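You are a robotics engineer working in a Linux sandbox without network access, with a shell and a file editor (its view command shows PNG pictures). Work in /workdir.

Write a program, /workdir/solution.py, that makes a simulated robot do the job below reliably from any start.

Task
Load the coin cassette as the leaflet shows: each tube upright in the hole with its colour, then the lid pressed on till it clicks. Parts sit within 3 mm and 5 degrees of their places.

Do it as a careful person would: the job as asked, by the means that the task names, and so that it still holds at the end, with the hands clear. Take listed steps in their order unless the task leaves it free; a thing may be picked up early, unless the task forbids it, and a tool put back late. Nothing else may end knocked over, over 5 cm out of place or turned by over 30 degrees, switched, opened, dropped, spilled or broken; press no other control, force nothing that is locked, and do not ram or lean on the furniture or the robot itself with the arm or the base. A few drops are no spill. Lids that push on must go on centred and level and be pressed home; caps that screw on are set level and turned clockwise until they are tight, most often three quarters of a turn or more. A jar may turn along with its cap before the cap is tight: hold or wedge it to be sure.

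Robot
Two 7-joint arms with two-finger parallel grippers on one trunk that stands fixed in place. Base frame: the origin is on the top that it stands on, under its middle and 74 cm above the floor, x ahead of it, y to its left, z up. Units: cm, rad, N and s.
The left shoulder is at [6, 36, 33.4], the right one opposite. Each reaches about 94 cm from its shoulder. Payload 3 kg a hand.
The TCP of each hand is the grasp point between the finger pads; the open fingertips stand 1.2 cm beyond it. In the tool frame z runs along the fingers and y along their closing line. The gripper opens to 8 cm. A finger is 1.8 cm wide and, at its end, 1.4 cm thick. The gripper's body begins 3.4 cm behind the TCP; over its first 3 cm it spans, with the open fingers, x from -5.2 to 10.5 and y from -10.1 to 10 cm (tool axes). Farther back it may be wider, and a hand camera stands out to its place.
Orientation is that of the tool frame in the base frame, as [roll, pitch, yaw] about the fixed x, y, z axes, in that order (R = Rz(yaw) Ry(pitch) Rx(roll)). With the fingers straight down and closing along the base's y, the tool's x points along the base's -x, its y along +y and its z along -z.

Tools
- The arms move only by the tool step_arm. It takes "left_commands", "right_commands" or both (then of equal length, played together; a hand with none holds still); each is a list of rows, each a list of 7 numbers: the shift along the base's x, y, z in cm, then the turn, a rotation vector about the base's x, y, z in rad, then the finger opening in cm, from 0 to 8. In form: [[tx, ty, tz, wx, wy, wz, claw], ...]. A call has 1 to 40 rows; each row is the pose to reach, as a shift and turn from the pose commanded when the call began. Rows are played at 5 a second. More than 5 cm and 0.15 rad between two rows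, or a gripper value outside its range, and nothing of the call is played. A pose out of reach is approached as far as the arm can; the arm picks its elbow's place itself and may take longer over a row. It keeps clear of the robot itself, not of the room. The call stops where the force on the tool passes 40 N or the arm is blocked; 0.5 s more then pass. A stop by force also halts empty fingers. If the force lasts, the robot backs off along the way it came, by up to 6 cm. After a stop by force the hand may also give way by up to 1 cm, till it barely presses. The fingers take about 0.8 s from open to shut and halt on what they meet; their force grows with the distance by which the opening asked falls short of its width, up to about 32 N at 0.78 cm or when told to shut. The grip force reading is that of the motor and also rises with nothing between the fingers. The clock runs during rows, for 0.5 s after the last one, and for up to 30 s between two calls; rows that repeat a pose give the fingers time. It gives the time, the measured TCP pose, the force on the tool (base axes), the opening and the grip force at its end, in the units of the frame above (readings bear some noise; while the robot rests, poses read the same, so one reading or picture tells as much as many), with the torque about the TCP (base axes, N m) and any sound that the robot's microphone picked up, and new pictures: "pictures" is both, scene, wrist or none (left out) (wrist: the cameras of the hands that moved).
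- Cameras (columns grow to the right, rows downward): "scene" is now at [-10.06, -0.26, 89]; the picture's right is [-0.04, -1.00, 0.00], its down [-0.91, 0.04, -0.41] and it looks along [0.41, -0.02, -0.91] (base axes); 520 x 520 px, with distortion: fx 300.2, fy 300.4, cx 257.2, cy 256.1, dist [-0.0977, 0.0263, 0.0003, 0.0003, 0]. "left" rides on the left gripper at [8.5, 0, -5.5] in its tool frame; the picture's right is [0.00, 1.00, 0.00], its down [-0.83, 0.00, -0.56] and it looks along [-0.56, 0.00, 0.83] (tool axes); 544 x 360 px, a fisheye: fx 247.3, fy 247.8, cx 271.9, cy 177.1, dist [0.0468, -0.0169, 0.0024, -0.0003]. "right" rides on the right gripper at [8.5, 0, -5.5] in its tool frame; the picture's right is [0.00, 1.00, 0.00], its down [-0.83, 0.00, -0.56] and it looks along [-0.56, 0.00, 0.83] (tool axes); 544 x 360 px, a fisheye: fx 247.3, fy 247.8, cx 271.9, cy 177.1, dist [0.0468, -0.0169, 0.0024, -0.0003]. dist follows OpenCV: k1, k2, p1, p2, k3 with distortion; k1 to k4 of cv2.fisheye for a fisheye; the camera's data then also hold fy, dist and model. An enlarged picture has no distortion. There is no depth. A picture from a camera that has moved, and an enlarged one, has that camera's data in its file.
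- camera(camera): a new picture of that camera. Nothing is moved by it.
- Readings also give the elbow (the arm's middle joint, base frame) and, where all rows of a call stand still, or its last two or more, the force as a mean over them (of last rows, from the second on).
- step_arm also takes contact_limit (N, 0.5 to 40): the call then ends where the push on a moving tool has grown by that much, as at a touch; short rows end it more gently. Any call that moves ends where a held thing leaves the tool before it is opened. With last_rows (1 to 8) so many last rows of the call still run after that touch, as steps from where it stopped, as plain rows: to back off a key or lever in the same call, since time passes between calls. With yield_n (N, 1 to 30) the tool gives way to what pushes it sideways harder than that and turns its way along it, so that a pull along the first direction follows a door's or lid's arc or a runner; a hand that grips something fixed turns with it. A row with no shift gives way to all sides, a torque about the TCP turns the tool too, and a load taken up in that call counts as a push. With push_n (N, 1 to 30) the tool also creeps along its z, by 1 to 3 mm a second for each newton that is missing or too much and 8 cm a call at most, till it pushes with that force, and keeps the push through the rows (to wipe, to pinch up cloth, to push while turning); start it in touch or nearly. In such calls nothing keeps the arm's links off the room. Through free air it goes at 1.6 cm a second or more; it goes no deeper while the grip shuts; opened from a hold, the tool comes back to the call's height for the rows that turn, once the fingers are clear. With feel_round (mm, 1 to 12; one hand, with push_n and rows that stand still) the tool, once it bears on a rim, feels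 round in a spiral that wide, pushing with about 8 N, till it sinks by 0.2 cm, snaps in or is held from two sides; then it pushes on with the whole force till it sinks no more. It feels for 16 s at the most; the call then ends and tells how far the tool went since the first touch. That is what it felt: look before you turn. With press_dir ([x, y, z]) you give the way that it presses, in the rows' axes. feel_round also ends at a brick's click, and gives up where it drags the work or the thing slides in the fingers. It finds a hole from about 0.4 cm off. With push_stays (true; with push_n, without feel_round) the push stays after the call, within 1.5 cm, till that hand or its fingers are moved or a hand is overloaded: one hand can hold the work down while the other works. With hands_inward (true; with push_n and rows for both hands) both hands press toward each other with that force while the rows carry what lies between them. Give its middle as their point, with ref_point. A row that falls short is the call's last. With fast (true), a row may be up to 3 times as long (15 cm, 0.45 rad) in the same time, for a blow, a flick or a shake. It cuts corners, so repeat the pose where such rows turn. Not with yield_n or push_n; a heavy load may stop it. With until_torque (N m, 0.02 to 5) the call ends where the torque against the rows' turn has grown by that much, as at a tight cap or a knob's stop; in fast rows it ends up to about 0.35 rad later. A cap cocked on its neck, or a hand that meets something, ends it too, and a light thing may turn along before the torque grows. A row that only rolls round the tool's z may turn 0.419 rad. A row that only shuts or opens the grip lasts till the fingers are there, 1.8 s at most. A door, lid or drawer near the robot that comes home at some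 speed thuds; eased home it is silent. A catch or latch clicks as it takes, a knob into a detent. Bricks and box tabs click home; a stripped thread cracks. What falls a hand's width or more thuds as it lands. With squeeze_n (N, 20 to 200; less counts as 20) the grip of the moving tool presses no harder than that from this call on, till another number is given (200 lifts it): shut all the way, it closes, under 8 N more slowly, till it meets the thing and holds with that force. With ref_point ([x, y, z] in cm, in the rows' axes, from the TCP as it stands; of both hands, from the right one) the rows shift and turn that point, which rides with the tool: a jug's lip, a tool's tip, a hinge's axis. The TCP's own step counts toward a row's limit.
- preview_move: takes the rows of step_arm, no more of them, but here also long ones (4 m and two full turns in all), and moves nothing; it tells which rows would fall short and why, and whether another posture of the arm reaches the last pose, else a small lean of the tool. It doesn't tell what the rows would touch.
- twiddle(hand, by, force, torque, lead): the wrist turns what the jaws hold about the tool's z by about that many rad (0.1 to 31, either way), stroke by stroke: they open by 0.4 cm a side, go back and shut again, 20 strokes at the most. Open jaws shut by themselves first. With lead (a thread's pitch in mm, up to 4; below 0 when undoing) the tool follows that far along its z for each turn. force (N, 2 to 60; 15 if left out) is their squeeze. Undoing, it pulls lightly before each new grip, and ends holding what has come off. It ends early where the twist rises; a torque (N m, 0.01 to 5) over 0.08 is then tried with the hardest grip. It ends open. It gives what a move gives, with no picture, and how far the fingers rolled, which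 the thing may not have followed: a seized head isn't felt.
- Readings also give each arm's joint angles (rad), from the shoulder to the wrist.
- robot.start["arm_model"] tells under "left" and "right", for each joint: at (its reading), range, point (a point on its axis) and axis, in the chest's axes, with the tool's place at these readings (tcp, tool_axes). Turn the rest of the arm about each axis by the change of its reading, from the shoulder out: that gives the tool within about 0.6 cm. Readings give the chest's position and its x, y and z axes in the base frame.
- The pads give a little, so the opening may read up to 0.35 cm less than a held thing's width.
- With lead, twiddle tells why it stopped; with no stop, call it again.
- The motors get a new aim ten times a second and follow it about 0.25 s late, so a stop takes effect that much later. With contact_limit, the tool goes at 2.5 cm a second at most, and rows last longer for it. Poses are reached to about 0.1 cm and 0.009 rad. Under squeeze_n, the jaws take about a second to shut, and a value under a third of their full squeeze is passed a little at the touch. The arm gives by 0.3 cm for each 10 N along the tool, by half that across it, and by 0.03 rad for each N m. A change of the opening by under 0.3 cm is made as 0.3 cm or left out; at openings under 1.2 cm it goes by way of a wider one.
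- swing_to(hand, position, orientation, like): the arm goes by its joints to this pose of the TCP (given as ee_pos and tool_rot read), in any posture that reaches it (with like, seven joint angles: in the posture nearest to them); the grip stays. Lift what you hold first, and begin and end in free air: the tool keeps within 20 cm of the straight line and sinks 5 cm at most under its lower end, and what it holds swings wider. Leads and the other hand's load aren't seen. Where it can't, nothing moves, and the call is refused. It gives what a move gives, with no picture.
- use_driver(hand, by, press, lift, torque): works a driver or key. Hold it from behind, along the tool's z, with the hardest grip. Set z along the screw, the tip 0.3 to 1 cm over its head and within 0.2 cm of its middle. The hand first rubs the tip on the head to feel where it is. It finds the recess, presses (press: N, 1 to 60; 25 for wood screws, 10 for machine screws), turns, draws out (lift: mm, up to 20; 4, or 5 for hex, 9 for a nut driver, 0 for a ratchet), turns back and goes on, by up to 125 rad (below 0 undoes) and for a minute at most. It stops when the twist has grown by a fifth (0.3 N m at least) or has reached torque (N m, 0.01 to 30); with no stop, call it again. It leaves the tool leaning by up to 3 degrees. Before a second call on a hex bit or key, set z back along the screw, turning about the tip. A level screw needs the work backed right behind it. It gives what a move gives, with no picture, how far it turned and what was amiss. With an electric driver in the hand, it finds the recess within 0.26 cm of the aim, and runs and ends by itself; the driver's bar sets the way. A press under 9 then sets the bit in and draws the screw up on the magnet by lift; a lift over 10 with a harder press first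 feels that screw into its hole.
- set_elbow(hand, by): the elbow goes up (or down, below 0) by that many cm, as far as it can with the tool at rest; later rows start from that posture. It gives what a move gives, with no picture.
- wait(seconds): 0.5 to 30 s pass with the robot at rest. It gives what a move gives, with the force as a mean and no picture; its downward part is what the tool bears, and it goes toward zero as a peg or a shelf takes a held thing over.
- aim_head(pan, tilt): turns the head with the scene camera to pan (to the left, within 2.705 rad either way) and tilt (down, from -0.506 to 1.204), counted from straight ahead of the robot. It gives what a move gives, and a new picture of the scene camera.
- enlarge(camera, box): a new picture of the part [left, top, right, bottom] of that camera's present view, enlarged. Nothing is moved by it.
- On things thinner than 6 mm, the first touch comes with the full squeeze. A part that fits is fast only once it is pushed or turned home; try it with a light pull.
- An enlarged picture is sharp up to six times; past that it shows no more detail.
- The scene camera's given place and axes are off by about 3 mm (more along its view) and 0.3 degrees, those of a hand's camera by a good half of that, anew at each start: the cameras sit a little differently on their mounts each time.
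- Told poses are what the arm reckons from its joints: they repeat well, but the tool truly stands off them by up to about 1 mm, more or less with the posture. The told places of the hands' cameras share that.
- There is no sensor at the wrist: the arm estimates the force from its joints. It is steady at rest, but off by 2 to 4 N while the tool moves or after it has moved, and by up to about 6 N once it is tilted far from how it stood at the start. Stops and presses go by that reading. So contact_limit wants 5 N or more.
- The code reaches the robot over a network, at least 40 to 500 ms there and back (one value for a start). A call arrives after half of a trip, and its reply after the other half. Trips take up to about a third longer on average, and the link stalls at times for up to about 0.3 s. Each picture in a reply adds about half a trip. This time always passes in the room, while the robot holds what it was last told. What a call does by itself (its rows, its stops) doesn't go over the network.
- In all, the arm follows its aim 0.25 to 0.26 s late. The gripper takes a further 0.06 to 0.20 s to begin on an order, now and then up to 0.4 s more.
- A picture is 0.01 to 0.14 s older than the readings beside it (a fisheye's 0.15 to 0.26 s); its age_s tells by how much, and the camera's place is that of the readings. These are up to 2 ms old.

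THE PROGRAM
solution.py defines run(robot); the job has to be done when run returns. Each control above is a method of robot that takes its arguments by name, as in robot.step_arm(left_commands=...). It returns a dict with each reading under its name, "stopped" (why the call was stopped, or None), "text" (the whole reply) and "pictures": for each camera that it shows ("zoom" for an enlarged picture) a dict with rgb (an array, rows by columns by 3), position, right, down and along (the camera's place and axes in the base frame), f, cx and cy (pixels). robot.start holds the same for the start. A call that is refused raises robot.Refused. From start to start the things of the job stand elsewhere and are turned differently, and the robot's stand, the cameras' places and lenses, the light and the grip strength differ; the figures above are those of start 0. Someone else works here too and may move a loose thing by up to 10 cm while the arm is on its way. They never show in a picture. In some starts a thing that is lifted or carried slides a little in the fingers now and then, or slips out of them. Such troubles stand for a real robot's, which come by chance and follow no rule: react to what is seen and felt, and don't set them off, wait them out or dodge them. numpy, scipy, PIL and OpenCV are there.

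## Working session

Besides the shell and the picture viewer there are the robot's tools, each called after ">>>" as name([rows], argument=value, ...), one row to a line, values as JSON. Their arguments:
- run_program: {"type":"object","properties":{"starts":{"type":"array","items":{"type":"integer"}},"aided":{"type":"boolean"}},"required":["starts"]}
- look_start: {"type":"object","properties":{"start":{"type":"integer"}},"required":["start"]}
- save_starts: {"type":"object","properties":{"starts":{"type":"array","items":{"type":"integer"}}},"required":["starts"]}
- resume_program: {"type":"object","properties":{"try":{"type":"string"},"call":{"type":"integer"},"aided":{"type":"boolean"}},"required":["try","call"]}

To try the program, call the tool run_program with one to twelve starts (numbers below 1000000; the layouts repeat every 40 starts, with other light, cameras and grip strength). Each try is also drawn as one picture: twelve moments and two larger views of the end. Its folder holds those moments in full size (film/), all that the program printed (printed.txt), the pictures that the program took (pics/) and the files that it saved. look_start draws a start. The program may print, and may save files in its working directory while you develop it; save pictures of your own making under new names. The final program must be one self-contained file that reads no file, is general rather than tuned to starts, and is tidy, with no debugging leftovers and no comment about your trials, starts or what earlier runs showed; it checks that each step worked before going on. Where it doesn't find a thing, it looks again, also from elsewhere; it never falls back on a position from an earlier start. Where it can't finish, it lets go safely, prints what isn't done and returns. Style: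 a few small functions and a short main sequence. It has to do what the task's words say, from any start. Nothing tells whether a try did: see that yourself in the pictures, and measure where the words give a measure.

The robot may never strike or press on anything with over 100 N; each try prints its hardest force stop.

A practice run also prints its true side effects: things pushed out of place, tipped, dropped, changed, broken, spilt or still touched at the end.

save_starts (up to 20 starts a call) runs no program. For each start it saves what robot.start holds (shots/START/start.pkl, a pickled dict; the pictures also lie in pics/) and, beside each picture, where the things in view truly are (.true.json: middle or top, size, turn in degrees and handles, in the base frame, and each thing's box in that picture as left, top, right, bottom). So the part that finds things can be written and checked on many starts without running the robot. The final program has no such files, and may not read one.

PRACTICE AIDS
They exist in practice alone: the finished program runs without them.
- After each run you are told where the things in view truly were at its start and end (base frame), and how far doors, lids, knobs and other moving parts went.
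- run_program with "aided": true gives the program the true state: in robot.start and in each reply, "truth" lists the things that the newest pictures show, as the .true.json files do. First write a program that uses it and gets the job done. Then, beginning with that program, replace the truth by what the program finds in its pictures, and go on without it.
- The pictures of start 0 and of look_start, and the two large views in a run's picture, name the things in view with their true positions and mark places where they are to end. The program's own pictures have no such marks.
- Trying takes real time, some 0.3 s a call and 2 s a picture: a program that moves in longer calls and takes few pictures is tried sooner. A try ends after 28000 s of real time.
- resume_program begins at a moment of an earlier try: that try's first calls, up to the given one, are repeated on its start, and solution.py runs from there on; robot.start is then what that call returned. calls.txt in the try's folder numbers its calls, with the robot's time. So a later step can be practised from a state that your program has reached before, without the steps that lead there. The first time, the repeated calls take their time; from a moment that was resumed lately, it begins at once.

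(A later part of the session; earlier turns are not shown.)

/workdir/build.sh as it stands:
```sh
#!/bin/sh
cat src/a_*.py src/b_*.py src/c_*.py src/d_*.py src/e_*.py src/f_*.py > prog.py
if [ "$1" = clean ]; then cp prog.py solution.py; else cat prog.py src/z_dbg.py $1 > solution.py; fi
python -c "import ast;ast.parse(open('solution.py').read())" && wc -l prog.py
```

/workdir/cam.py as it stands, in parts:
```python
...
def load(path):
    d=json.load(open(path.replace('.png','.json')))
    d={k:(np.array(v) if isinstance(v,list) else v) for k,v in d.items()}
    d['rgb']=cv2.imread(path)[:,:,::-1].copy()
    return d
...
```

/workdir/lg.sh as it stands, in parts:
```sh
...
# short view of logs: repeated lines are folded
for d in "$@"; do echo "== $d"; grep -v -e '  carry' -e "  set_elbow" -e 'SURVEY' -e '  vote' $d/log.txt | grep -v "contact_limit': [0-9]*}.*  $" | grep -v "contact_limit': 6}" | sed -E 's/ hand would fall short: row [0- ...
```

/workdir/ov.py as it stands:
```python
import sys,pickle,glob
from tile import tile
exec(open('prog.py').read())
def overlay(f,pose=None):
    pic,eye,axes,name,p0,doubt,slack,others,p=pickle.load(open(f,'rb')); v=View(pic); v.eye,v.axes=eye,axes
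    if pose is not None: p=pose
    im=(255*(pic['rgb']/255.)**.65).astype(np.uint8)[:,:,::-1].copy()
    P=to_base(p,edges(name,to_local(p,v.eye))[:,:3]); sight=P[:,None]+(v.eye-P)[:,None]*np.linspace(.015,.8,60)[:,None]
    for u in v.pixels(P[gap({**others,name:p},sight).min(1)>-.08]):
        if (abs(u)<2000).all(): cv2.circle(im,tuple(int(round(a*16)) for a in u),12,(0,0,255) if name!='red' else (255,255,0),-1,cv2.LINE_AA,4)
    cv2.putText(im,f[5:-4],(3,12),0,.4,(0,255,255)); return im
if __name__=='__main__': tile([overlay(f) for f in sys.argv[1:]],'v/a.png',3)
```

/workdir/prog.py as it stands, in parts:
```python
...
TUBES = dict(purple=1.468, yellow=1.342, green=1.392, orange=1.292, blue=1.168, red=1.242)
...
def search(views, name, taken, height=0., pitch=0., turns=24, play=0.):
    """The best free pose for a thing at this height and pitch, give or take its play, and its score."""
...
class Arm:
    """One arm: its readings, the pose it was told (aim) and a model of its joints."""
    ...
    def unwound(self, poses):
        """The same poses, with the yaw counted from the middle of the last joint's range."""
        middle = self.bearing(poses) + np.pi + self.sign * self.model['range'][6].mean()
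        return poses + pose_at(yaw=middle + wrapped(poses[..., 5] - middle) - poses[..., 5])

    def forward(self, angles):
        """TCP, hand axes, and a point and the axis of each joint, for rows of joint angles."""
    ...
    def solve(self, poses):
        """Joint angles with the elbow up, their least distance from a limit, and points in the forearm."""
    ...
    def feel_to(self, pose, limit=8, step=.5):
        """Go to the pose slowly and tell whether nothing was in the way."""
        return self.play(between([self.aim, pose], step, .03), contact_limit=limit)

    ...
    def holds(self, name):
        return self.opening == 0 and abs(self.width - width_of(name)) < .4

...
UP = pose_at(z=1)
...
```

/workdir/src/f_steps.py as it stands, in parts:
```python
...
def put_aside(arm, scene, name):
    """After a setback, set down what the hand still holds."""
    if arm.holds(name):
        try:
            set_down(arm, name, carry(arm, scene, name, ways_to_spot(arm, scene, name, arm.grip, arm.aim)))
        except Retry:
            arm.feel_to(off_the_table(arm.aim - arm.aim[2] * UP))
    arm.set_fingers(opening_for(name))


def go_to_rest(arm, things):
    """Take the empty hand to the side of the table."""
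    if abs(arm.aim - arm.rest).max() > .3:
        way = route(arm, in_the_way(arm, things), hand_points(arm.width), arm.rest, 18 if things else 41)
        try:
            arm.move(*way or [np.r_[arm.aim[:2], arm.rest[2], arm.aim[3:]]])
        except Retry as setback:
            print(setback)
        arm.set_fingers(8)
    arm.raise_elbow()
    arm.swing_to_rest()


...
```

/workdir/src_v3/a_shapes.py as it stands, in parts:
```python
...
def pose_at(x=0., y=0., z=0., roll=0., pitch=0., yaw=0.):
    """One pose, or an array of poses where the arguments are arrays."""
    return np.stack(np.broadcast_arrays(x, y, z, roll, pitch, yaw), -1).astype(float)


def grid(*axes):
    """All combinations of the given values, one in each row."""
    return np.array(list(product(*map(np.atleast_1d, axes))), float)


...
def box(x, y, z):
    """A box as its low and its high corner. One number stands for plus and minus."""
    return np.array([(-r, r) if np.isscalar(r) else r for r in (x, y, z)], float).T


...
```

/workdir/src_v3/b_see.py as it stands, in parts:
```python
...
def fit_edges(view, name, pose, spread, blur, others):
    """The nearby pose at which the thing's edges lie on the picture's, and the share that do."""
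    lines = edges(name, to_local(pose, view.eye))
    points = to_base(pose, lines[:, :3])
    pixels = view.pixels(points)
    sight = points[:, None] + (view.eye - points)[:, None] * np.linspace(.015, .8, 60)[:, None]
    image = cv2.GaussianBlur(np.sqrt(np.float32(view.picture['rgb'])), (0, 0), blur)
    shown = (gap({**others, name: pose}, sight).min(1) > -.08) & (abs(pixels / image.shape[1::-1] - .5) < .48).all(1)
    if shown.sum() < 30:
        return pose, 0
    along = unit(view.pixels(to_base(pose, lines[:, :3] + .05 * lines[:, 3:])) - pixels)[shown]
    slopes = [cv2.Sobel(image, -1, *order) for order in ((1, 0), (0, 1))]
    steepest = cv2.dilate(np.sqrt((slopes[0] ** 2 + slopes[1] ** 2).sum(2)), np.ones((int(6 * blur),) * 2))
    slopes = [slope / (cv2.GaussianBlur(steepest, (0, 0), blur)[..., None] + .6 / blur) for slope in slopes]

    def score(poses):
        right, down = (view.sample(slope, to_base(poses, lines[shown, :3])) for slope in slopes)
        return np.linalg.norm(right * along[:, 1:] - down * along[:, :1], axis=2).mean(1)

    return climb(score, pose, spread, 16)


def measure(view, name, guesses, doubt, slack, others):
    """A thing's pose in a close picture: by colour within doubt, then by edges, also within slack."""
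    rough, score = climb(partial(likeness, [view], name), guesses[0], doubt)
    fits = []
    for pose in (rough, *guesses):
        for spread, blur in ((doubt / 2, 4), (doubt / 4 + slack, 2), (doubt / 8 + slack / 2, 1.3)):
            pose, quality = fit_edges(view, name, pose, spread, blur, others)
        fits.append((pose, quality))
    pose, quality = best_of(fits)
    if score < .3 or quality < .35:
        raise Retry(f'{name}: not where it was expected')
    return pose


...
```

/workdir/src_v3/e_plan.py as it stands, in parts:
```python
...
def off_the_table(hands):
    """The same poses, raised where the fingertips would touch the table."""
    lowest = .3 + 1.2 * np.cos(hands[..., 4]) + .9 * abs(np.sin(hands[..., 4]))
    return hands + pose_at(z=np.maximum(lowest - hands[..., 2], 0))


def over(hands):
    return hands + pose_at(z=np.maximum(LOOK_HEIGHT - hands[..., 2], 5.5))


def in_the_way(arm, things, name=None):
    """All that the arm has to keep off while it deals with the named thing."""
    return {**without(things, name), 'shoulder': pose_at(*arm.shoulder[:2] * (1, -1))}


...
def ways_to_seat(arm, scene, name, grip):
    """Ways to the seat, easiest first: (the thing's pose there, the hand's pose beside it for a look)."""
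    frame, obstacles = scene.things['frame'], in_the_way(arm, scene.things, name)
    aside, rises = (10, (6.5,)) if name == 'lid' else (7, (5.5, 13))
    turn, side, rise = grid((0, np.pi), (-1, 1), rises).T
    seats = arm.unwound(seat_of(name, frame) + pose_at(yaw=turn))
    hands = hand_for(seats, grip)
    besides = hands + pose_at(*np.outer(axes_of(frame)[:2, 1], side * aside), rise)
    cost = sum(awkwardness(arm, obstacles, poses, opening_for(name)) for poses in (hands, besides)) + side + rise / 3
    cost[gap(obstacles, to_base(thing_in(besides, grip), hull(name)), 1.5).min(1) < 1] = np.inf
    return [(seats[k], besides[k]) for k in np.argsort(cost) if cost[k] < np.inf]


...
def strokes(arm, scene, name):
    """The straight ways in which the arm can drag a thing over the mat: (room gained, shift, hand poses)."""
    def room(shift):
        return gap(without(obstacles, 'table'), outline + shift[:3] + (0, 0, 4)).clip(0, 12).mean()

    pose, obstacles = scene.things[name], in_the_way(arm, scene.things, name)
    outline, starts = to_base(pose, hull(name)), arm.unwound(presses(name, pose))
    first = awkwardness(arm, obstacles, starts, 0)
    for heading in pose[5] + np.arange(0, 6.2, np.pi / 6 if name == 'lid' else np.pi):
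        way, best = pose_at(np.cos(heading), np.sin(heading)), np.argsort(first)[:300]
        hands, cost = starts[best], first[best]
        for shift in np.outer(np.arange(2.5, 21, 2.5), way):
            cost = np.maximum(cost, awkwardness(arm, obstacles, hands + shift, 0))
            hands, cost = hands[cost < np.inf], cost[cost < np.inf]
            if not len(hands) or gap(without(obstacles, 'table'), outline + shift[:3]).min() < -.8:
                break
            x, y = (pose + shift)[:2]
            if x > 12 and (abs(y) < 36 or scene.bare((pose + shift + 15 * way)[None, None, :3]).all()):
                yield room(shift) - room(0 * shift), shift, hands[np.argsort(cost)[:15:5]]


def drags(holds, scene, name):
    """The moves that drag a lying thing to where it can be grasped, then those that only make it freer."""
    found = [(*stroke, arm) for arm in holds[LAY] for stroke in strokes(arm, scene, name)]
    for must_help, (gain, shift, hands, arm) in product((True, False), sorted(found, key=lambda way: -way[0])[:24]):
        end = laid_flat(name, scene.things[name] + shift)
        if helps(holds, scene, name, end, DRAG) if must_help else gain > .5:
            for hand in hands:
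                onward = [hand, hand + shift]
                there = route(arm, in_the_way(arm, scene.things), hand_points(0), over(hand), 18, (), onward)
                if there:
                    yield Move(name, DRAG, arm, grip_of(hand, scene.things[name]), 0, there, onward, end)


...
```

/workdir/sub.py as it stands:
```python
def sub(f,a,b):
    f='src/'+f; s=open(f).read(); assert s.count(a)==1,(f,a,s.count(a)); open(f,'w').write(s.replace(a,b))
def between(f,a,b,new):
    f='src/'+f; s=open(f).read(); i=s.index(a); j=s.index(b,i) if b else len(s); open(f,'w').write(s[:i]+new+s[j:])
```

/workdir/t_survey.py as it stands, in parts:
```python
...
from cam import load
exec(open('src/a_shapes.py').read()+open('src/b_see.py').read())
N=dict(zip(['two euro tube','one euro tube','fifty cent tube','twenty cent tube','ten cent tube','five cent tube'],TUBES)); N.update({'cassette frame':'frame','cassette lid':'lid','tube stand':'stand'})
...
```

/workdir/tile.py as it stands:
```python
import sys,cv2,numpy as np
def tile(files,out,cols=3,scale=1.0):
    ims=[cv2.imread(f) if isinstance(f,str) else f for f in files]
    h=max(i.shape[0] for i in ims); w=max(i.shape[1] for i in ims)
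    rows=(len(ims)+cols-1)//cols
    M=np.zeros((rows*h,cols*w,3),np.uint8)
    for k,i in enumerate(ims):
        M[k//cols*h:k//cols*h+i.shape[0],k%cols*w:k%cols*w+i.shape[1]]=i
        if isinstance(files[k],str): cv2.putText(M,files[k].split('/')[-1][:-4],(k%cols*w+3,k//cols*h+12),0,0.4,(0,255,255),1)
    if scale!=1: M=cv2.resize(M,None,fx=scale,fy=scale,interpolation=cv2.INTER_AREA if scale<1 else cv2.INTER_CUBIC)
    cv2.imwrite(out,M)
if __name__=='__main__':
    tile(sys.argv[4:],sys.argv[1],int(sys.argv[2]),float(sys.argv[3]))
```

```bash
cd /workdir && cat > t_swing.py <<'E'
import pickle, numpy as np, prog as P, re, glob
from scipy.spatial.transform import Rotation
np.set_printoptions(precision=1,suppress=True,linewidth=200)
class R: start=pickle.load(open('shots/10/start.pkl','rb'))
A={s:P.Arm(R,s) for s in ('left','right')}
for f in glob.glob('runs/022*/log.txt'):
  for l in open(f):
    m=re.search(r'set_elbow (\w+) \S+ (\[.*?\]) (\[.*?\])',l)
    if not m: continue
    a=A[m[1]]; q=np.array(eval(m[3])); tcp,ax,pts,_=a.forward(q[None])
    if abs(tcp[0,1])>55: continue
    pose=a.unwound(np.r_[tcp[0],Rotation.from_matrix(ax[0]).as_euler('xyz')]); n,room,_=a.solve(pose[None])
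    T,X,PP,_=a.forward(np.linspace(q,n[0],11)); d=T-T[0]
    print(m[1][0],pose,'elbow off %.0f'%np.linalg.norm(PP[0,3]-PP[-1,3]),'dev %.1f'%np.linalg.norm(d,axis=1).max(),'dz %.1f'%d[:,2].min(),'rot %.2f'%np.linalg.norm(Rotation.from_matrix(X@X[0].T).as_rotvec(),axis=1).max(),q,n[0])
E
python t_swing.py
```

```text
l [20.5 28.6 13.4  0.  -1.2  2.9] elbow off 5 dev 3.9 dz 0.0 rot 0.15 [-1.9 -0.2  2.3  2.7  0.2  1.5 -0.1] [0.4 0.1 0.  2.7 0.1 1.5 0. ]
r [33.6 27.5 13.8 -0.  -0.   4.4] elbow off 5 dev 47.4 dz 0.0 rot 0.67 [-1.7 -0.7  2.8  1.6  0.3  0.9 -0.3] [ 1.2  0.7  0.   1.6  0.   0.9 -0.1]
r [ 18.7 -26.5  13.6  -0.1  -1.2   4.2] elbow off 5 dev 4.0 dz 0.0 rot 0.16 [-1.6 -0.2  2.4  2.7  0.   1.5 -0.2] [ 0.8  0.1  0.   2.7 -0.1  1.5 -0.1]
r [34.8 26.9 13.3  0.  -0.   4.5] elbow off 4 dev 0.5 dz -0.4 rot 0.01 [ 0.9  0.7  0.3  1.6 -0.3  0.9 -0. ] [ 1.1  0.7  0.   1.6 -0.1  0.9 -0.1]
r [28.4  2.1 14.3  0.   0.   4.9] elbow off 7 dev 4.3 dz -0.0 rot 0.09 [-0.7 -0.2  1.8  2.6  0.4  0.5 -1. ] [ 1.   0.   0.   2.6 -0.   0.5 -0.7]
r [36.8 15.9 15.1 -0.  -0.5  5.2] elbow off 4 dev 0.3 dz -0.3 rot 0.01 [ 0.9  0.6  0.3  1.7 -0.6  1.3 -0.6] [ 1.2  0.6  0.   1.7 -0.4  1.2 -0.7]
l [40.3 35.7 15.5  0.   0.   4.9] elbow off 5 dev 0.4 dz -0.0 rot 0.01 [-0.5 -0.3  0.6  2.9  0.3  0.5  1.6] [ 0.  -0.3  0.   2.9 -0.1  0.5  1.8]
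l [ 35.4 -26.3  10.   -0.1  -0.1   2.3] elbow off 4 dev 0.5 dz -0.4 rot 0.01 [ 0.9  0.8  0.3  1.5 -0.3  1.   0.5] [ 1.1  0.8  0.   1.5 -0.   1.   0.4]
r [23.9  6.  13.5 -0.  -0.   5.2] elbow off 5 dev 6.7 dz 0.0 rot 0.14 [-1.  -0.2  2.2  2.5  0.3  0.6 -1.1] [ 1.2  0.1  0.   2.5  0.   0.6 -0.9]
l [ 23.5 -11.   16.   -0.   -0.    0. ] elbow off 5 dev 0.9 dz -0.9 rot 0.02 [ 0.4  0.2  0.8  2.4 -0.3  0.6 -1.7] [ 1.2  0.1  0.   2.4 -0.   0.6 -1.9]
r [ 47.1 -10.5  16.   -0.1   0.1   2.6] elbow off 6 dev 5.8 dz 0.0 rot 0.11 [-1.4 -0.2  2.   2.5  0.3  0.5  0.9] [ 0.6  0.1  0.   2.5 -0.1  0.5  1.2]
r [44.  -6.7 15.2 -0.   0.1  2.7] elbow off 6 dev 6.3 dz 0.0 rot 0.12 [-1.4 -0.2  2.1  2.5  0.3  0.5  0.9] [ 0.7  0.1  0.   2.5 -0.1  0.5  1.2]
r [ 42.9 -31.1  14.4  -0.   -0.    2.9] elbow off 5 dev 0.8 dz 0.0 rot 0.02 [-0.7 -0.2  0.9  2.8  0.4  0.5  0.1] [ 0.1 -0.1  0.   2.8  0.1  0.5  0.3]
l [43.5 18.6 15.8  0.  -0.   4.3] elbow off 6 dev 1.7 dz 0.0 rot 0.03 [-0.7 -0.2  1.2  2.7  0.4  0.5  1.3] [ 0.4 -0.1  0.   2.7  0.   0.5  1.6]
l [ 27.9 -36.7  13.    0.   -0.   -0.3] elbow off 7 dev 2.1 dz -1.9 rot 0.04 [ 0.9  1.   0.6  1.2 -0.6  1.1 -1.9] [ 1.3  0.9  0.   1.2 -0.   1.  -2.1]
l [45.  22.7 15.8  0.   0.   4.2] elbow off 6 dev 1.7 dz -0.0 rot 0.03 [-0.8 -0.2  1.2  2.7  0.3  0.5  1.2] [ 0.3 -0.1  0.   2.7 -0.1  0.5  1.5]
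r [16.2  2.9 13.5  0.  -0.   4.9] elbow off 7 dev 2.7 dz 0.0 rot 0.06 [-0.1 -0.2  1.5  2.7  0.3  0.5 -0.6] [ 1.3 -0.   0.   2.7 -0.1  0.5 -0.3]
l [22.6  1.2 14.6  0.  -0.3  3.4] elbow off 6 dev 1.6 dz 0.0 rot 0.03 [-0.1 -0.2  1.2  2.7  0.8  0.7  0.7] [ 1.1 -0.1  0.   2.7  0.5  0.6  0.9]
l [18.2 10.1  3.9  0.  -0.2  3.5] elbow off 13 dev 3.6 dz -1.7 rot 0.13 [ 0.   0.3  0.8  3.  -0.4  0.   1.5] [1.3 0.2 0.  2.9 1.3 0.2 0.3]
r [18.7 -1.4 13.8  0.  -0.   4.8] elbow off 6 dev 1.0 dz -0.0 rot 0.02 [ 0.3 -0.2  1.   2.8  0.3  0.5 -0.6] [ 1.2 -0.1  0.   2.8 -0.1  0.5 -0.3]
l [ 19.9 -15.7  11.4  -0.   -0.1   2.3] elbow off 6 dev 0.8 dz -0.7 rot 0.02 [ 0.8  0.4  0.5  2.2 -0.3  0.7  0.7] [ 1.3  0.3  0.   2.2 -0.   0.7  0.5]
l [39.4 -5.3 14.5  0.  -0.   3.6] elbow off 6 dev 14.0 dz 0.0 rot 0.25 [-1.6 -0.3  2.5  2.3  0.4  0.6  1.1] [0.9 0.2 0.  2.3 0.1 0.6 1.3]
r [15.7  4.2 15.8  0.  -0.   6.8] elbow off 6 dev 1.7 dz 0.0 rot 0.03 [ 0.2 -0.2  1.2  2.7  0.4  0.5 -2.6] [ 1.3 -0.1  0.   2.7  0.   0.5 -2.3]
r [36.6 -8.7 15.1 -0.   0.   3.2] elbow off 7 dev 2.0 dz 0.0 rot 0.04 [-0.5 -0.2  1.3  2.7  0.4  0.5  0.4] [ 0.7 -0.1  0.   2.7 -0.   0.5  0.7]
r [27.5 18.1 15.   0.  -0.   7. ] elbow off 6 dev 0.8 dz -0.7 rot 0.02 [ 0.7  0.4  0.5  2.1 -0.3  0.7 -2.5] [ 1.2  0.4  0.   2.1 -0.   0.7 -2.7]
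l [  3.  -13.9  14.9  -0.    0.    0.7] elbow off 8 dev 2.3 dz -2.1 rot 0.05 [ 0.6  0.3  1.   2.4 -0.5  0.6 -0.4] [ 1.6  0.2  0.   2.4 -0.   0.5 -0.7]
r [38.8 17.3 14.9  0.  -0.   4.6] elbow off 4 dev 30.8 dz -0.0 rot 0.48 [-1.8 -0.5  2.8  1.9  0.2  0.8 -0.6] [ 1.   0.5  0.   1.9 -0.   0.8 -0.5]
l [ 34.7 -26.9  13.3   0.    0.   -1. ] elbow off 4 dev 0.5 dz -0.4 rot 0.01 [ 0.9  0.7  0.3  1.6 -0.3  0.9 -2.8] [ 1.1  0.7  0.   1.6 -0.1  0.9 -2.9]
r [36.6 22.2 12.4 -0.  -0.3  5.3] elbow off 4 dev 0.4 dz -0.4 rot 0.01 [ 0.9  0.7  0.3  1.6 -0.5  1.1 -0.7] [ 1.1  0.7  0.   1.6 -0.3  1.  -0.8]
l [ 16.  -10.6  14.3   0.    0.    3.4] elbow off 5 dev 6.9 dz 0.0 rot 0.14 [-0.8 -0.2  2.2  2.5  0.3  0.5  1.4] [ 1.4  0.1  0.   2.5 -0.   0.5  1.6]
l [54.2 33.3 16.   0.1  0.   4.7] elbow off 6 dev 5.8 dz 0.0 rot 0.11 [-1.9 -0.2  2.   2.5  0.3  0.5  1.4] [ 0.1  0.1  0.   2.5 -0.1  0.5  1.7]
l [ 23.9 -21.8  15.3   0.    0.3   2.8] elbow off 4 dev 0.5 dz -0.5 rot 0.01 [ 0.9  0.4  0.4  2.1 -0.7  0.6  1.5] [ 1.3  0.4  0.   2.1 -0.5  0.5  1.3]
r [37.8 29.3 14.1 -0.   0.   7.3] elbow off 4 dev 0.5 dz -0.4 rot 0.01 [ 0.9  0.8  0.3  1.4 -0.3  1.  -2.9] [ 1.1  0.8  0.   1.4 -0.   1.  -3. ]
r [36.9 35.2 15.5 -0.  -0.   6.2] elbow off 3 dev 0.4 dz -0.4 rot 0.01 [ 1.   1.   0.3  1.  -0.3  1.2 -1.8] [ 1.2  1.   0.   1.  -0.   1.2 -1.9]
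r [12.4 12.  11.6 -0.   0.1  6.8] elbow off 6 dev 1.1 dz -1.0 rot 0.03 [ 0.7  0.3  0.7  2.4 -0.3  0.6 -2. ] [ 1.4  0.2  0.   2.4  0.1  0.6 -2.2]
r [16.2 16.4 15.5  0.  -0.1  6.9] elbow off 6 dev 13.2 dz -0.0 rot 0.24 [-1.  -0.3  2.4  2.3  0.3  0.6 -2.6] [ 1.4  0.2  0.   2.3 -0.1  0.6 -2.3]
r [25.7 12.9 13.6 -0.   0.   5.2] elbow off 5 dev 14.7 dz -0.0 rot 0.26 [-1.4 -0.3  2.6  2.3  0.3  0.6 -1.1] [ 1.2  0.3  0.   2.3  0.   0.6 -0.9]
l [19.7 -2.6 15.1 -0.   0.   1.6] elbow off 7 dev 2.0 dz -0.0 rot 0.04 [ 0.  -0.2  1.3  2.7  0.4  0.5 -0.6] [ 1.2 -0.1  0.   2.7 -0.   0.5 -0.3]
l [19.8 -2.2 14.3 -0.   0.   1.6] elbow off 7 dev 2.3 dz 0.0 rot 0.05 [-0.1 -0.2  1.4  2.7  0.4  0.5 -0.6] [ 1.2 -0.   0.   2.7 -0.   0.5 -0.3]
l [19.8 -2.2 14.3 -0.   0.   1.7] elbow off 7 dev 2.3 dz 0.0 rot 0.05 [-0.1 -0.2  1.4  2.7  0.4  0.5 -0.5] [ 1.2 -0.   0.   2.7 -0.   0.5 -0.2]
l [15.9 -3.4 14.3 -0.   0.   1.5] elbow off 7 dev 2.3 dz 0.0 rot 0.05 [-0.  -0.2  1.4  2.7  0.4  0.5 -0.6] [ 1.3 -0.   0.   2.7 -0.   0.5 -0.3]
l [19.8 -2.2 14.3 -0.   0.   1.6] elbow off 7 dev 2.3 dz 0.0 rot 0.05 [-0.1 -0.2  1.4  2.7  0.4  0.5 -0.6] [ 1.2 -0.   0.   2.7 -0.   0.5 -0.3]
l [19.8 -2.2 14.3 -0.   0.   1.6] elbow off 7 dev 2.3 dz 0.0 rot 0.05 [-0.1 -0.2  1.4  2.7  0.4  0.5 -0.6] [ 1.2 -0.   0.   2.7 -0.   0.5 -0.3]
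r [ 12.7 -23.4  15.1   0.   -1.3   4.2] elbow off 5 dev 3.7 dz -0.0 rot 0.16 [-1.3 -0.2  2.4  2.7  0.1  1.6 -0.1] [1.1 0.1 0.  2.7 0.  1.6 0. ]
r [ 33.8 -45.   12.4  -0.1   0.    4.7] elbow off 5 dev 0.4 dz -0.0 rot 0.01 [-0.8 -0.3  0.6  3.   0.4  0.5 -2.1] [-0.3 -0.3  0.   3.   0.   0.5 -1.9]
l [40.8 24.6 13.2 -0.  -0.   4.5] elbow off 6 dev 1.3 dz -0.0 rot 0.03 [-0.7 -0.2  1.1  2.8  0.4  0.5  1.4] [ 0.3 -0.1  0.   2.8  0.   0.5  1.7]
r [ 43.2 -34.8  14.4   0.   -0.    1.3] elbow off 5 dev 0.8 dz 0.0 rot 0.02 [-0.8 -0.2  0.9  2.8  0.4  0.5  1.6] [ 0.  -0.1  0.   2.8  0.1  0.5  1.8]
l [30.4 30.3 14.4 -0.  -0.6  4.4] elbow off 6 dev 0.3 dz -0.0 rot 0.01 [-0.5 -0.4  0.5  3.   0.9  1.   0.5] [-0.  -0.4  0.   3.   0.7  0.9  0.6]
l [30.4 30.3 14.4 -0.  -0.6  4.4] elbow off 6 dev 0.3 dz -0.0 rot 0.01 [-0.5 -0.4  0.5  3.   0.9  1.   0.5] [-0.  -0.4  0.   3.   0.7  0.9  0.6]
l [20.4 -5.8 14.3 -0.   0.   1. ] elbow off 7 dev 4.3 dz -0.0 rot 0.09 [-0.5 -0.2  1.8  2.6  0.4  0.5 -1.2] [ 1.2  0.   0.   2.6 -0.   0.5 -0.9]
```

```bash
cd /workdir && python - <<'E'
from sub import *
sub('b_see.py','np.linspace(.015, .8, 60)','np.linspace(.015, .9, 80)')
sub('b_see.py',"if score < .3 or quality < .35:","if score < (.15 if 'lid' in others and name == 'frame' else .3) or quality < .35:")
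sub('a_shapes.py',"""    base=[""","""    margin=[box((-12, 4), 4, (15, 100))],       # round the pole, which a pressing arm does not avoid by itself
    base=[""")
sub('e_plan.py',"""    pose, obstacles = scene.things[name], in_the_way(arm, scene.things, name)
    outline, starts""","""    pose, obstacles = scene.things[name], {**in_the_way(arm, scene.things, name), 'margin': pose_at()}
    outline, starts""")
sub('e_plan.py',"onward = [hand, hand + shift]","onward = [hand, hand + shift, over(hand + shift)]")
sub('e_plan.py',"""    aside, rises = (10, (6.5,)) if name == 'lid' else (7, (5.5, 13))
    turn, side, rise = grid((0, np.pi), (-1, 1), rises).T
""","""    turn, side, second = grid((0, np.pi), (-1, 1), (0, 1)).T
    aside, rise = (13.5 - 3.5 * second, 5.5) if name == 'lid' else (7, 5.5 + 7.5 * second)
""")
sub('e_plan.py',"+ side + rise / 3","+ side + 2.5 * second")
sub('f_steps.py',"""        except Retry:
            arm.feel_to(off_the_table(arm.aim - arm.aim[2] * UP))
""","""        except Retry as setback:
            print(setback)
    if arm.holds(name):
        arm.feel_to(off_the_table(arm.aim - arm.aim[2] * UP))
""")
E
./build.sh
```

```text
1177 prog.py
```

>>> resume_program(try="022_start10", call=280)

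```text
start 10: the program ran to its end; ended at 1246 s after 383 calls; force stops 0; side effects: none; picture: runs/025_start10/film.png
truly, at the start (base frame, cm): cassette frame middle [24.9, -6.5, 6.4], turned -92.0 degrees; two euro tube middle [36.4, -11.8, 5.3], turned -3.0 degrees; one euro tube middle [27.3, 16.9, 5.3], turned -165.0 degrees; fifty cent tube middle [5.2, -14.6, 5.3], turned 72.0 degrees; twenty cent tube middle [36.3, 18.2, 6.0], turned -55.0 degrees; ten cent tube middle [30.9, -28.7, 6.0], turned -108.0 degrees; five cent tube middle [35.7, 23.0, 6.0], turned -66.0 degrees; cassette lid middle [14.8, -4.1, 0.8], turned -94.0 degrees; leaflet middle [51.9, -11.8, 13.3], turned -92.0 degrees; tube stand middle [35.7, 23.0, 1.4], turned -83.0 degrees; tube stand middle [30.2, -33.5, 1.4], turned -99.0 degrees
truly, at the end (base frame, cm): cassette frame middle [24.9, -6.5, 6.4], turned -92.0 degrees; two euro tube middle [25.7, 2.9, 6.5], turned 84.0 degrees; one euro tube middle [25.5, -0.9, 6.5], turned 57.0 degrees; fifty cent tube middle [25.3, -4.6, 6.5], turned 115.0 degrees; twenty cent tube middle [25.2, -8.5, 6.5], turned -58.0 degrees; ten cent tube middle [25.1, -12.3, 6.5], turned 39.0 degrees; five cent tube middle [24.9, -16.1, 6.5], turned -99.0 degrees; cassette lid middle [25.3, -6.6, 12.7], turned 88.0 degrees
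lid: not where it was expected
lid: not where it was expected
lid: not where it was expected
lid: not where it was expected
lid: not where it was expected
done
```

```bash
cd /workdir && grep -v -E 'SURVEY|set_elbow|carry' runs/025_start10/log.txt | sed -E 's/stopped in row ([0-9]*) \([a-z]* hand\): the force on the tool changed by as much as was asked; the/STOP\1/; s/there.*grip/grip/' | cut -c1-200; ls runs/025_start10/fit*
```

```text
[14 320s] PLAN lid left grip [-4.21 -5.27 -0.76  0.    0.5  -1.91] top 14 DRAG [12.96  1.15  1.5 ]
[19 326s]   fit lid [15.13, -3.357, 0.8, 0.0, 0.0, 1.497] -> [14.836, -4.042, 0.964, 0.0, 0.0, 1.495] q [0.83, 0.83] col 0.83
[21 330s]   step left {'contact_limit': 8} [12.97, -10.01, 3.82] F [0.9, 0.6, 0.7] w 0.0  
[22 331s]   step left {'push_n': 8, 'press_dir': [0, 0, -1]} [13.07, -10.05, 3.07] F [0.6, 5.4, 17.3] w 0.0  
[23 334s]   step left {'push_n': 8, 'press_dir': [0, 0, -1]} [10.84, -5.59, 3.05] F [2.0, -2.4, 6.3] w 0.0  
[31 344s]   swing_to left 0 [1.21, 30.59, 65.3] [-0.9, -0.5, -0.0, 2.3, 0.1, 1.4, -2.5] 
[58 380s] PLAN lid right grip [ 3.63  0.   -1.9   0.    0.26  0.  ] top 18 STAND [51.   33.    7.33]
[62 386s]   fit lid [13.026, 1.15, 0.8, 0.0, 0.0, 4.635] -> [12.818, 0.305, 0.365, 0.0, 0.0, 4.631] q [0.86, 0.86] col 0.68
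[65 391s]   step right {'contact_limit': 8} [13.21, 4.23, 1.69] F [-0.1, 0.7, 0.6] w 6.56  
[71 409s]   step right {'contact_limit': 15} [49.04, 29.5, 7.74] F [-0.9, 1.3, -3.2] w 4.16  
[73 413s]   step right {'contact_limit': 6} [49.06, 29.5, 1.67] F [-0.3, 0.4, -2.3] w 4.16  
[92 445s] PLAN lid left grip [ 0.   0.  -0.7  0.   0.   0. ] top 19 SEAT 
[97 451s]   fit lid [51.178, 32.985, 0.8, 0.0, 0.0, 4.183] -> [50.932, 32.934, 0.93, 0.0, 0.0, 4.179] q [0.86, 0.86] col 0.75
[100 456s]   step left {'contact_limit': 8} [50.98, 32.95, 1.52] F [-0.6, 0.0, 1.1] w 6.59  
[106 469s]   step left {'contact_limit': 15} [39.06, -6.42, 18.86] F [0.0, -1.7, -0.1] w 4.16  
[107 471s]   fit frame [25.181, -5.925, 0.0, 0.0, 0.0, 4.674] -> [24.872, -6.537, 0.095, -0.0, -0.003, 4.672] q [0.66, 0.66] col 0.87
[108 473s] RETRY lid: not where it was expected
[108 473s]   fit lid [0.0, 0.0, -0.7, 0.0, 0.0, 0.0] -> [0.072, -0.065, -0.57, 0.0, 0.004, -0.004] q [0.72, 0.72, 0.41] col 0.18
[112 484s]   step left {'contact_limit': 15} [38.95, 41.99, 7.51] F [0.0, 0.8, -0.4] w 4.16  
[114 490s]   step left {'contact_limit': 6} [39.0, 42.02, 1.58] F [-1.6, 1.0, 1.7] w 4.19 STOP16  
[124 501s]   swing_to left 0 [1.19, 30.7, 65.3] [-0.9, -0.5, -0.0, 2.3, 0.1, 1.4, -2.5] 
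[146 602s] PLAN lid left grip [ 0.   0.  -0.7  0.   0.   0. ] top 19 SEAT 
[150 608s]   fit lid [39.253, 42.066, 0.8, 0.0, 0.0, 3.14] -> [38.898, 42.014, 0.996, 0.0, 0.0, 3.139] q [0.88, 0.88] col 0.76
[153 613s]   step left {'contact_limit': 8} [38.87, 42.06, 1.49] F [-0.2, -0.6, 0.5] w 6.56  
[159 623s]   step left {'contact_limit': 15} [39.02, -6.64, 18.88] F [-0.1, 0.4, -1.3] w 4.16  
[160 625s]   fit frame [25.133, -6.045, 0.0, 0.0, 0.0, 4.669] -> [24.827, -6.571, 0.046, -0.0, -0.0, 4.667] q [0.63, 0.63] col 0.73
[161 627s] RETRY lid: not where it was expected
[161 627s]   fit lid [0.0, 0.0, -0.7, 0.0, 0.0, 0.0] -> [-0.079, -0.022, -0.468, 0.001, 0.008, 0.001] q [0.73, 0.73, 0.44] col -0.01
[165 637s]   step left {'contact_limit': 15} [51.0, 33.0, 7.46] F [-0.6, 0.5, -0.2] w 4.16  
[167 642s]   step left {'contact_limit': 6} [50.98, 33.0, 1.52] F [0.0, -0.5, 0.0] w 4.16  
[177 652s]   swing_to left 0 [1.21, 30.7, 65.3] [-0.9, -0.5, -0.0, 2.3, 0.1, 1.4, -2.5] 
[199 707s] PLAN lid left grip [ 0.   0.  -0.7  0.   0.   0. ] top 19 SEAT 
[202 711s]   fit lid [51.14, 32.534, 0.8, 0.0, 0.0, 1.576] -> [50.978, 32.888, 1.04, 0.0, 0.0, 1.57] q [0.87, 0.87] col 0.77
[205 715s]   step left {'contact_limit': 8} [50.96, 32.88, 1.48] F [0.1, 0.2, 0.6] w 6.56  
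[211 724s]   step left {'contact_limit': 15} [38.95, -6.62, 18.89] F [0.4, 0.1, 0.1] w 4.16  
[212 726s]   fit frame [25.129, -6.039, 0.0, 0.0, 0.0, 4.669] -> [24.889, -6.568, 0.044, -0.0, -0.001, 4.669] q [0.62, 0.62] col 0.73
[213 728s] RETRY lid: not where it was expected
[213 728s]   fit lid [0.0, 0.0, -0.7, 0.0, 0.0, 0.0] -> [0.017, -0.068, -0.494, 0.001, 0.003, 0.001] q [0.42, 0.7, 0.45] col -0.02
[217 737s]   step left {'contact_limit': 15} [44.99, 42.0, 7.51] F [-0.2, -0.3, -0.9] w 4.16  
[219 742s]   step left {'contact_limit': 6} [45.01, 42.03, 1.52] F [0.3, -0.1, 0.2] w 4.16  
[229 751s]   swing_to left 0 [1.22, 30.7, 65.31] [-0.9, -0.5, -0.0, 2.3, 0.1, 1.4, -2.5] 
[251 811s] PLAN lid left grip [ 0.   0.  -0.7  0.   0.   0. ] top 19 SEAT 
[254 815s]   fit lid [45.212, 41.538, 0.8, 0.0, 0.0, 1.57] -> [45.035, 41.958, 1.026, 0.0, 0.0, 1.573] q [0.87, 0.87] col 0.78
[257 820s]   step left {'contact_limit': 8} [45.06, 41.97, 1.48] F [-0.9, -1.1, 0.1] w 6.56  
[263 829s]   step left {'contact_limit': 15} [38.96, -6.61, 18.84] F [-1.5, 1.4, -0.9] w 4.16  
[264 831s]   fit frame [25.117, -6.017, 0.0, 0.0, 0.0, 4.667] -> [24.876, -6.55, 0.052, -0.0, -0.001, 4.667] q [0.63, 0.63] col 0.72
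[265 834s] RETRY lid: not where it was expected
[265 834s]   fit lid [0.0, 0.0, -0.7, 0.0, 0.0, 0.0] -> [0.037, -0.035, -0.483, -0.0, 0.002, -0.003] q [0.42, 0.71, 0.42] col -0.03
[269 845s]   step left {'contact_limit': 15} [51.06, 33.02, 7.49] F [-1.3, -1.5, -0.4] w 4.16  
[271 849s]   step left {'contact_limit': 6} [50.99, 32.99, 1.5] F [-1.2, 0.0, 1.2] w 4.16  
[301 907s] PLAN lid left grip [ 0.   0.  -0.7  0.   0.   0. ] top 19 SEAT 
[306 915s]   fit lid [51.181, 32.546, 0.8, 0.0, 0.0, 4.705] -> [50.844, 33.052, 0.927, 0.0, 0.0, 4.707] q [0.88, 0.88] col 0.84
[309 919s]   step left {'contact_limit': 8} [50.85, 33.04, 1.5] F [0.4, -0.1, 0.9] w 6.56  
[315 933s]   step left {'contact_limit': 15} [39.0, -6.59, 18.85] F [-0.1, -0.5, 0.0] w 4.16  
[316 934s]   fit frame [25.122, -6.034, 0.0, 0.0, 0.0, 4.669] -> [24.848, -6.539, 0.133, -0.0, -0.003, 4.67] q [0.68, 0.68] col 0.83
[317 937s] RETRY lid: not where it was expected
[317 937s]   fit lid [0.0, 0.0, -0.7, 0.0, 0.0, 0.0] -> [0.026, -0.044, -0.579, 0.0, 0.001, -0.002] q [0.5, 0.72, 0.44] col 0.12
[320 945s]   step left {'contact_limit': 15} [36.02, 44.97, 7.53] F [-0.1, -0.2, -1.0] w 4.16  
[322 950s]   step left {'contact_limit': 6} [36.05, 45.07, 1.6] F [1.4, 0.5, -0.4] w 4.19 STOP16  
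[352 1046s] PLAN lid left grip [ 0.   0.  -0.7  0.   0.   0. ] top 19 SEAT 
[355 1050s]   fit lid [36.211, 45.391, 0.8, 0.0, 0.0, 0.535] -> [36.05, 45.001, 1.027, 0.0, 0.0, 0.527] q [0.87, 0.87] col 0.82
[358 1054s]   step left {'contact_limit': 8} [35.97, 44.95, 1.46] F [0.0, 0.9, 0.9] w 6.59  
[363 1062s]   step left {'contact_limit': 15} [38.93, -6.69, 18.86] F [-0.9, 0.8, -0.8] w 4.16  
[364 1064s]   fit frame [25.112, -6.035, 0.0, 0.0, 0.0, 4.67] -> [24.842, -6.554, 0.053, -0.0, -0.003, 4.669] q [0.66, 0.66] col 0.78
[365 1067s]   fit lid [0.0, 0.0, -0.7, 0.0, 0.0, 0.0] -> [0.121, -0.015, -0.48, 0.001, 0.006, 0.001] q [0.74, 0.75, 0.41] col 0.16
[369 1077s]   step left {'contact_limit': 8} [25.24, -6.73, 13.37] F [-0.7, 0.2, -0.8] w 4.16 STOP21  
[370 1083s]   step left {'contact_limit': 22} [25.27, -6.73, 13.27] F [-1.7, 1.4, -0.5] w 4.16 STOP16  snap
[380 1107s] END
runs/025_start10/fit_019_lid.pkl
runs/025_start10/fit_062_lid.pkl
runs/025_start10/fit_097_lid.pkl
runs/025_start10/fit_107_frame.pkl
runs/025_start10/fit_108_lid.pkl
runs/025_start10/fit_150_lid.pkl
runs/025_start10/fit_160_frame.pkl
runs/025_start10/fit_161_lid.pkl
runs/025_start10/fit_202_lid.pkl
runs/025_start10/fit_212_frame.pkl
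runs/025_start10/fit_213_lid.pkl
runs/025_start10/fit_254_lid.pkl
runs/025_start10/fit_264_frame.pkl
runs/025_start10/fit_265_lid.pkl
runs/025_start10/fit_306_lid.pkl
runs/025_start10/fit_316_frame.pkl
runs/025_start10/fit_317_lid.pkl
runs/025_start10/fit_355_lid.pkl
runs/025_start10/fit_364_frame.pkl
runs/025_start10/fit_365_lid.pkl
```

```bash
cd /workdir && python ov.py runs/025_start10/fit_{160_frame,161_lid,317_lid}.pkl
```

```text
(no output)
```

View /workdir/v/a.png

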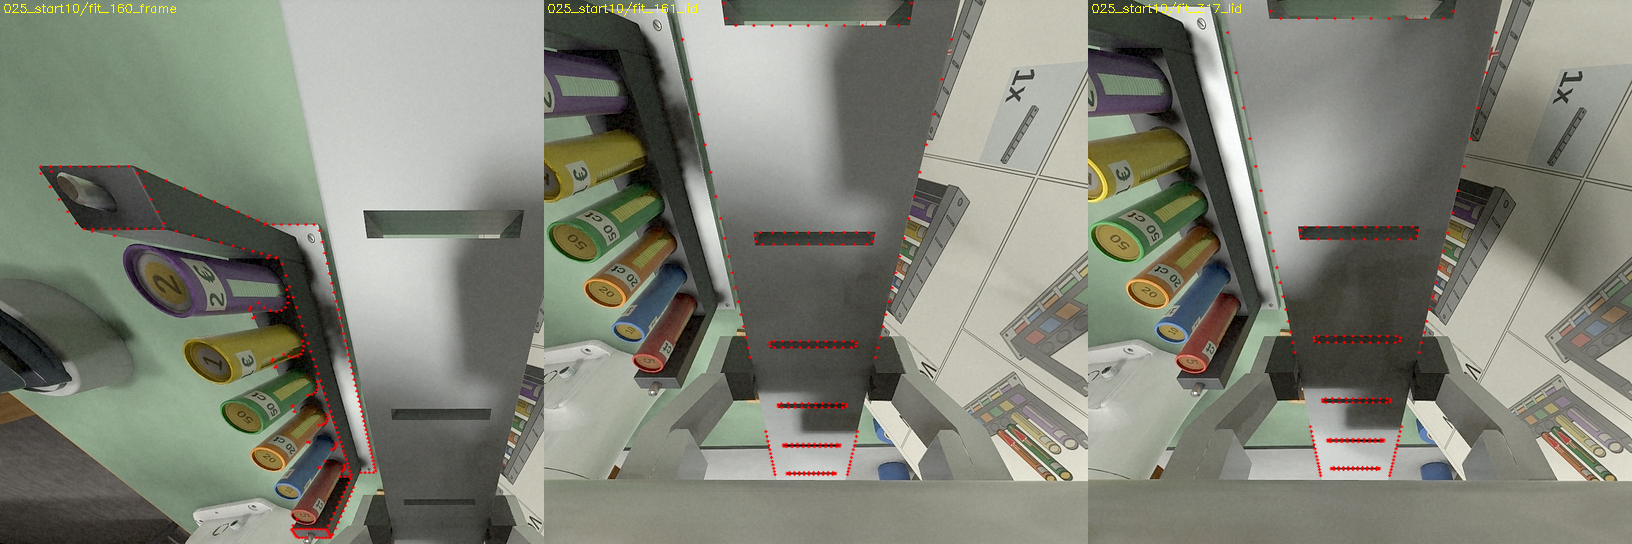

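```bash
cd /workdir && python - <<'E'
from sub import *
sub('b_see.py',"if score < (.15 if 'lid' in others and name == 'frame' else .3) or quality < .35:","if quality < .35 or name in TUBES and score < .3:")
E
./build.sh
```

```text
1177 prog.py
```

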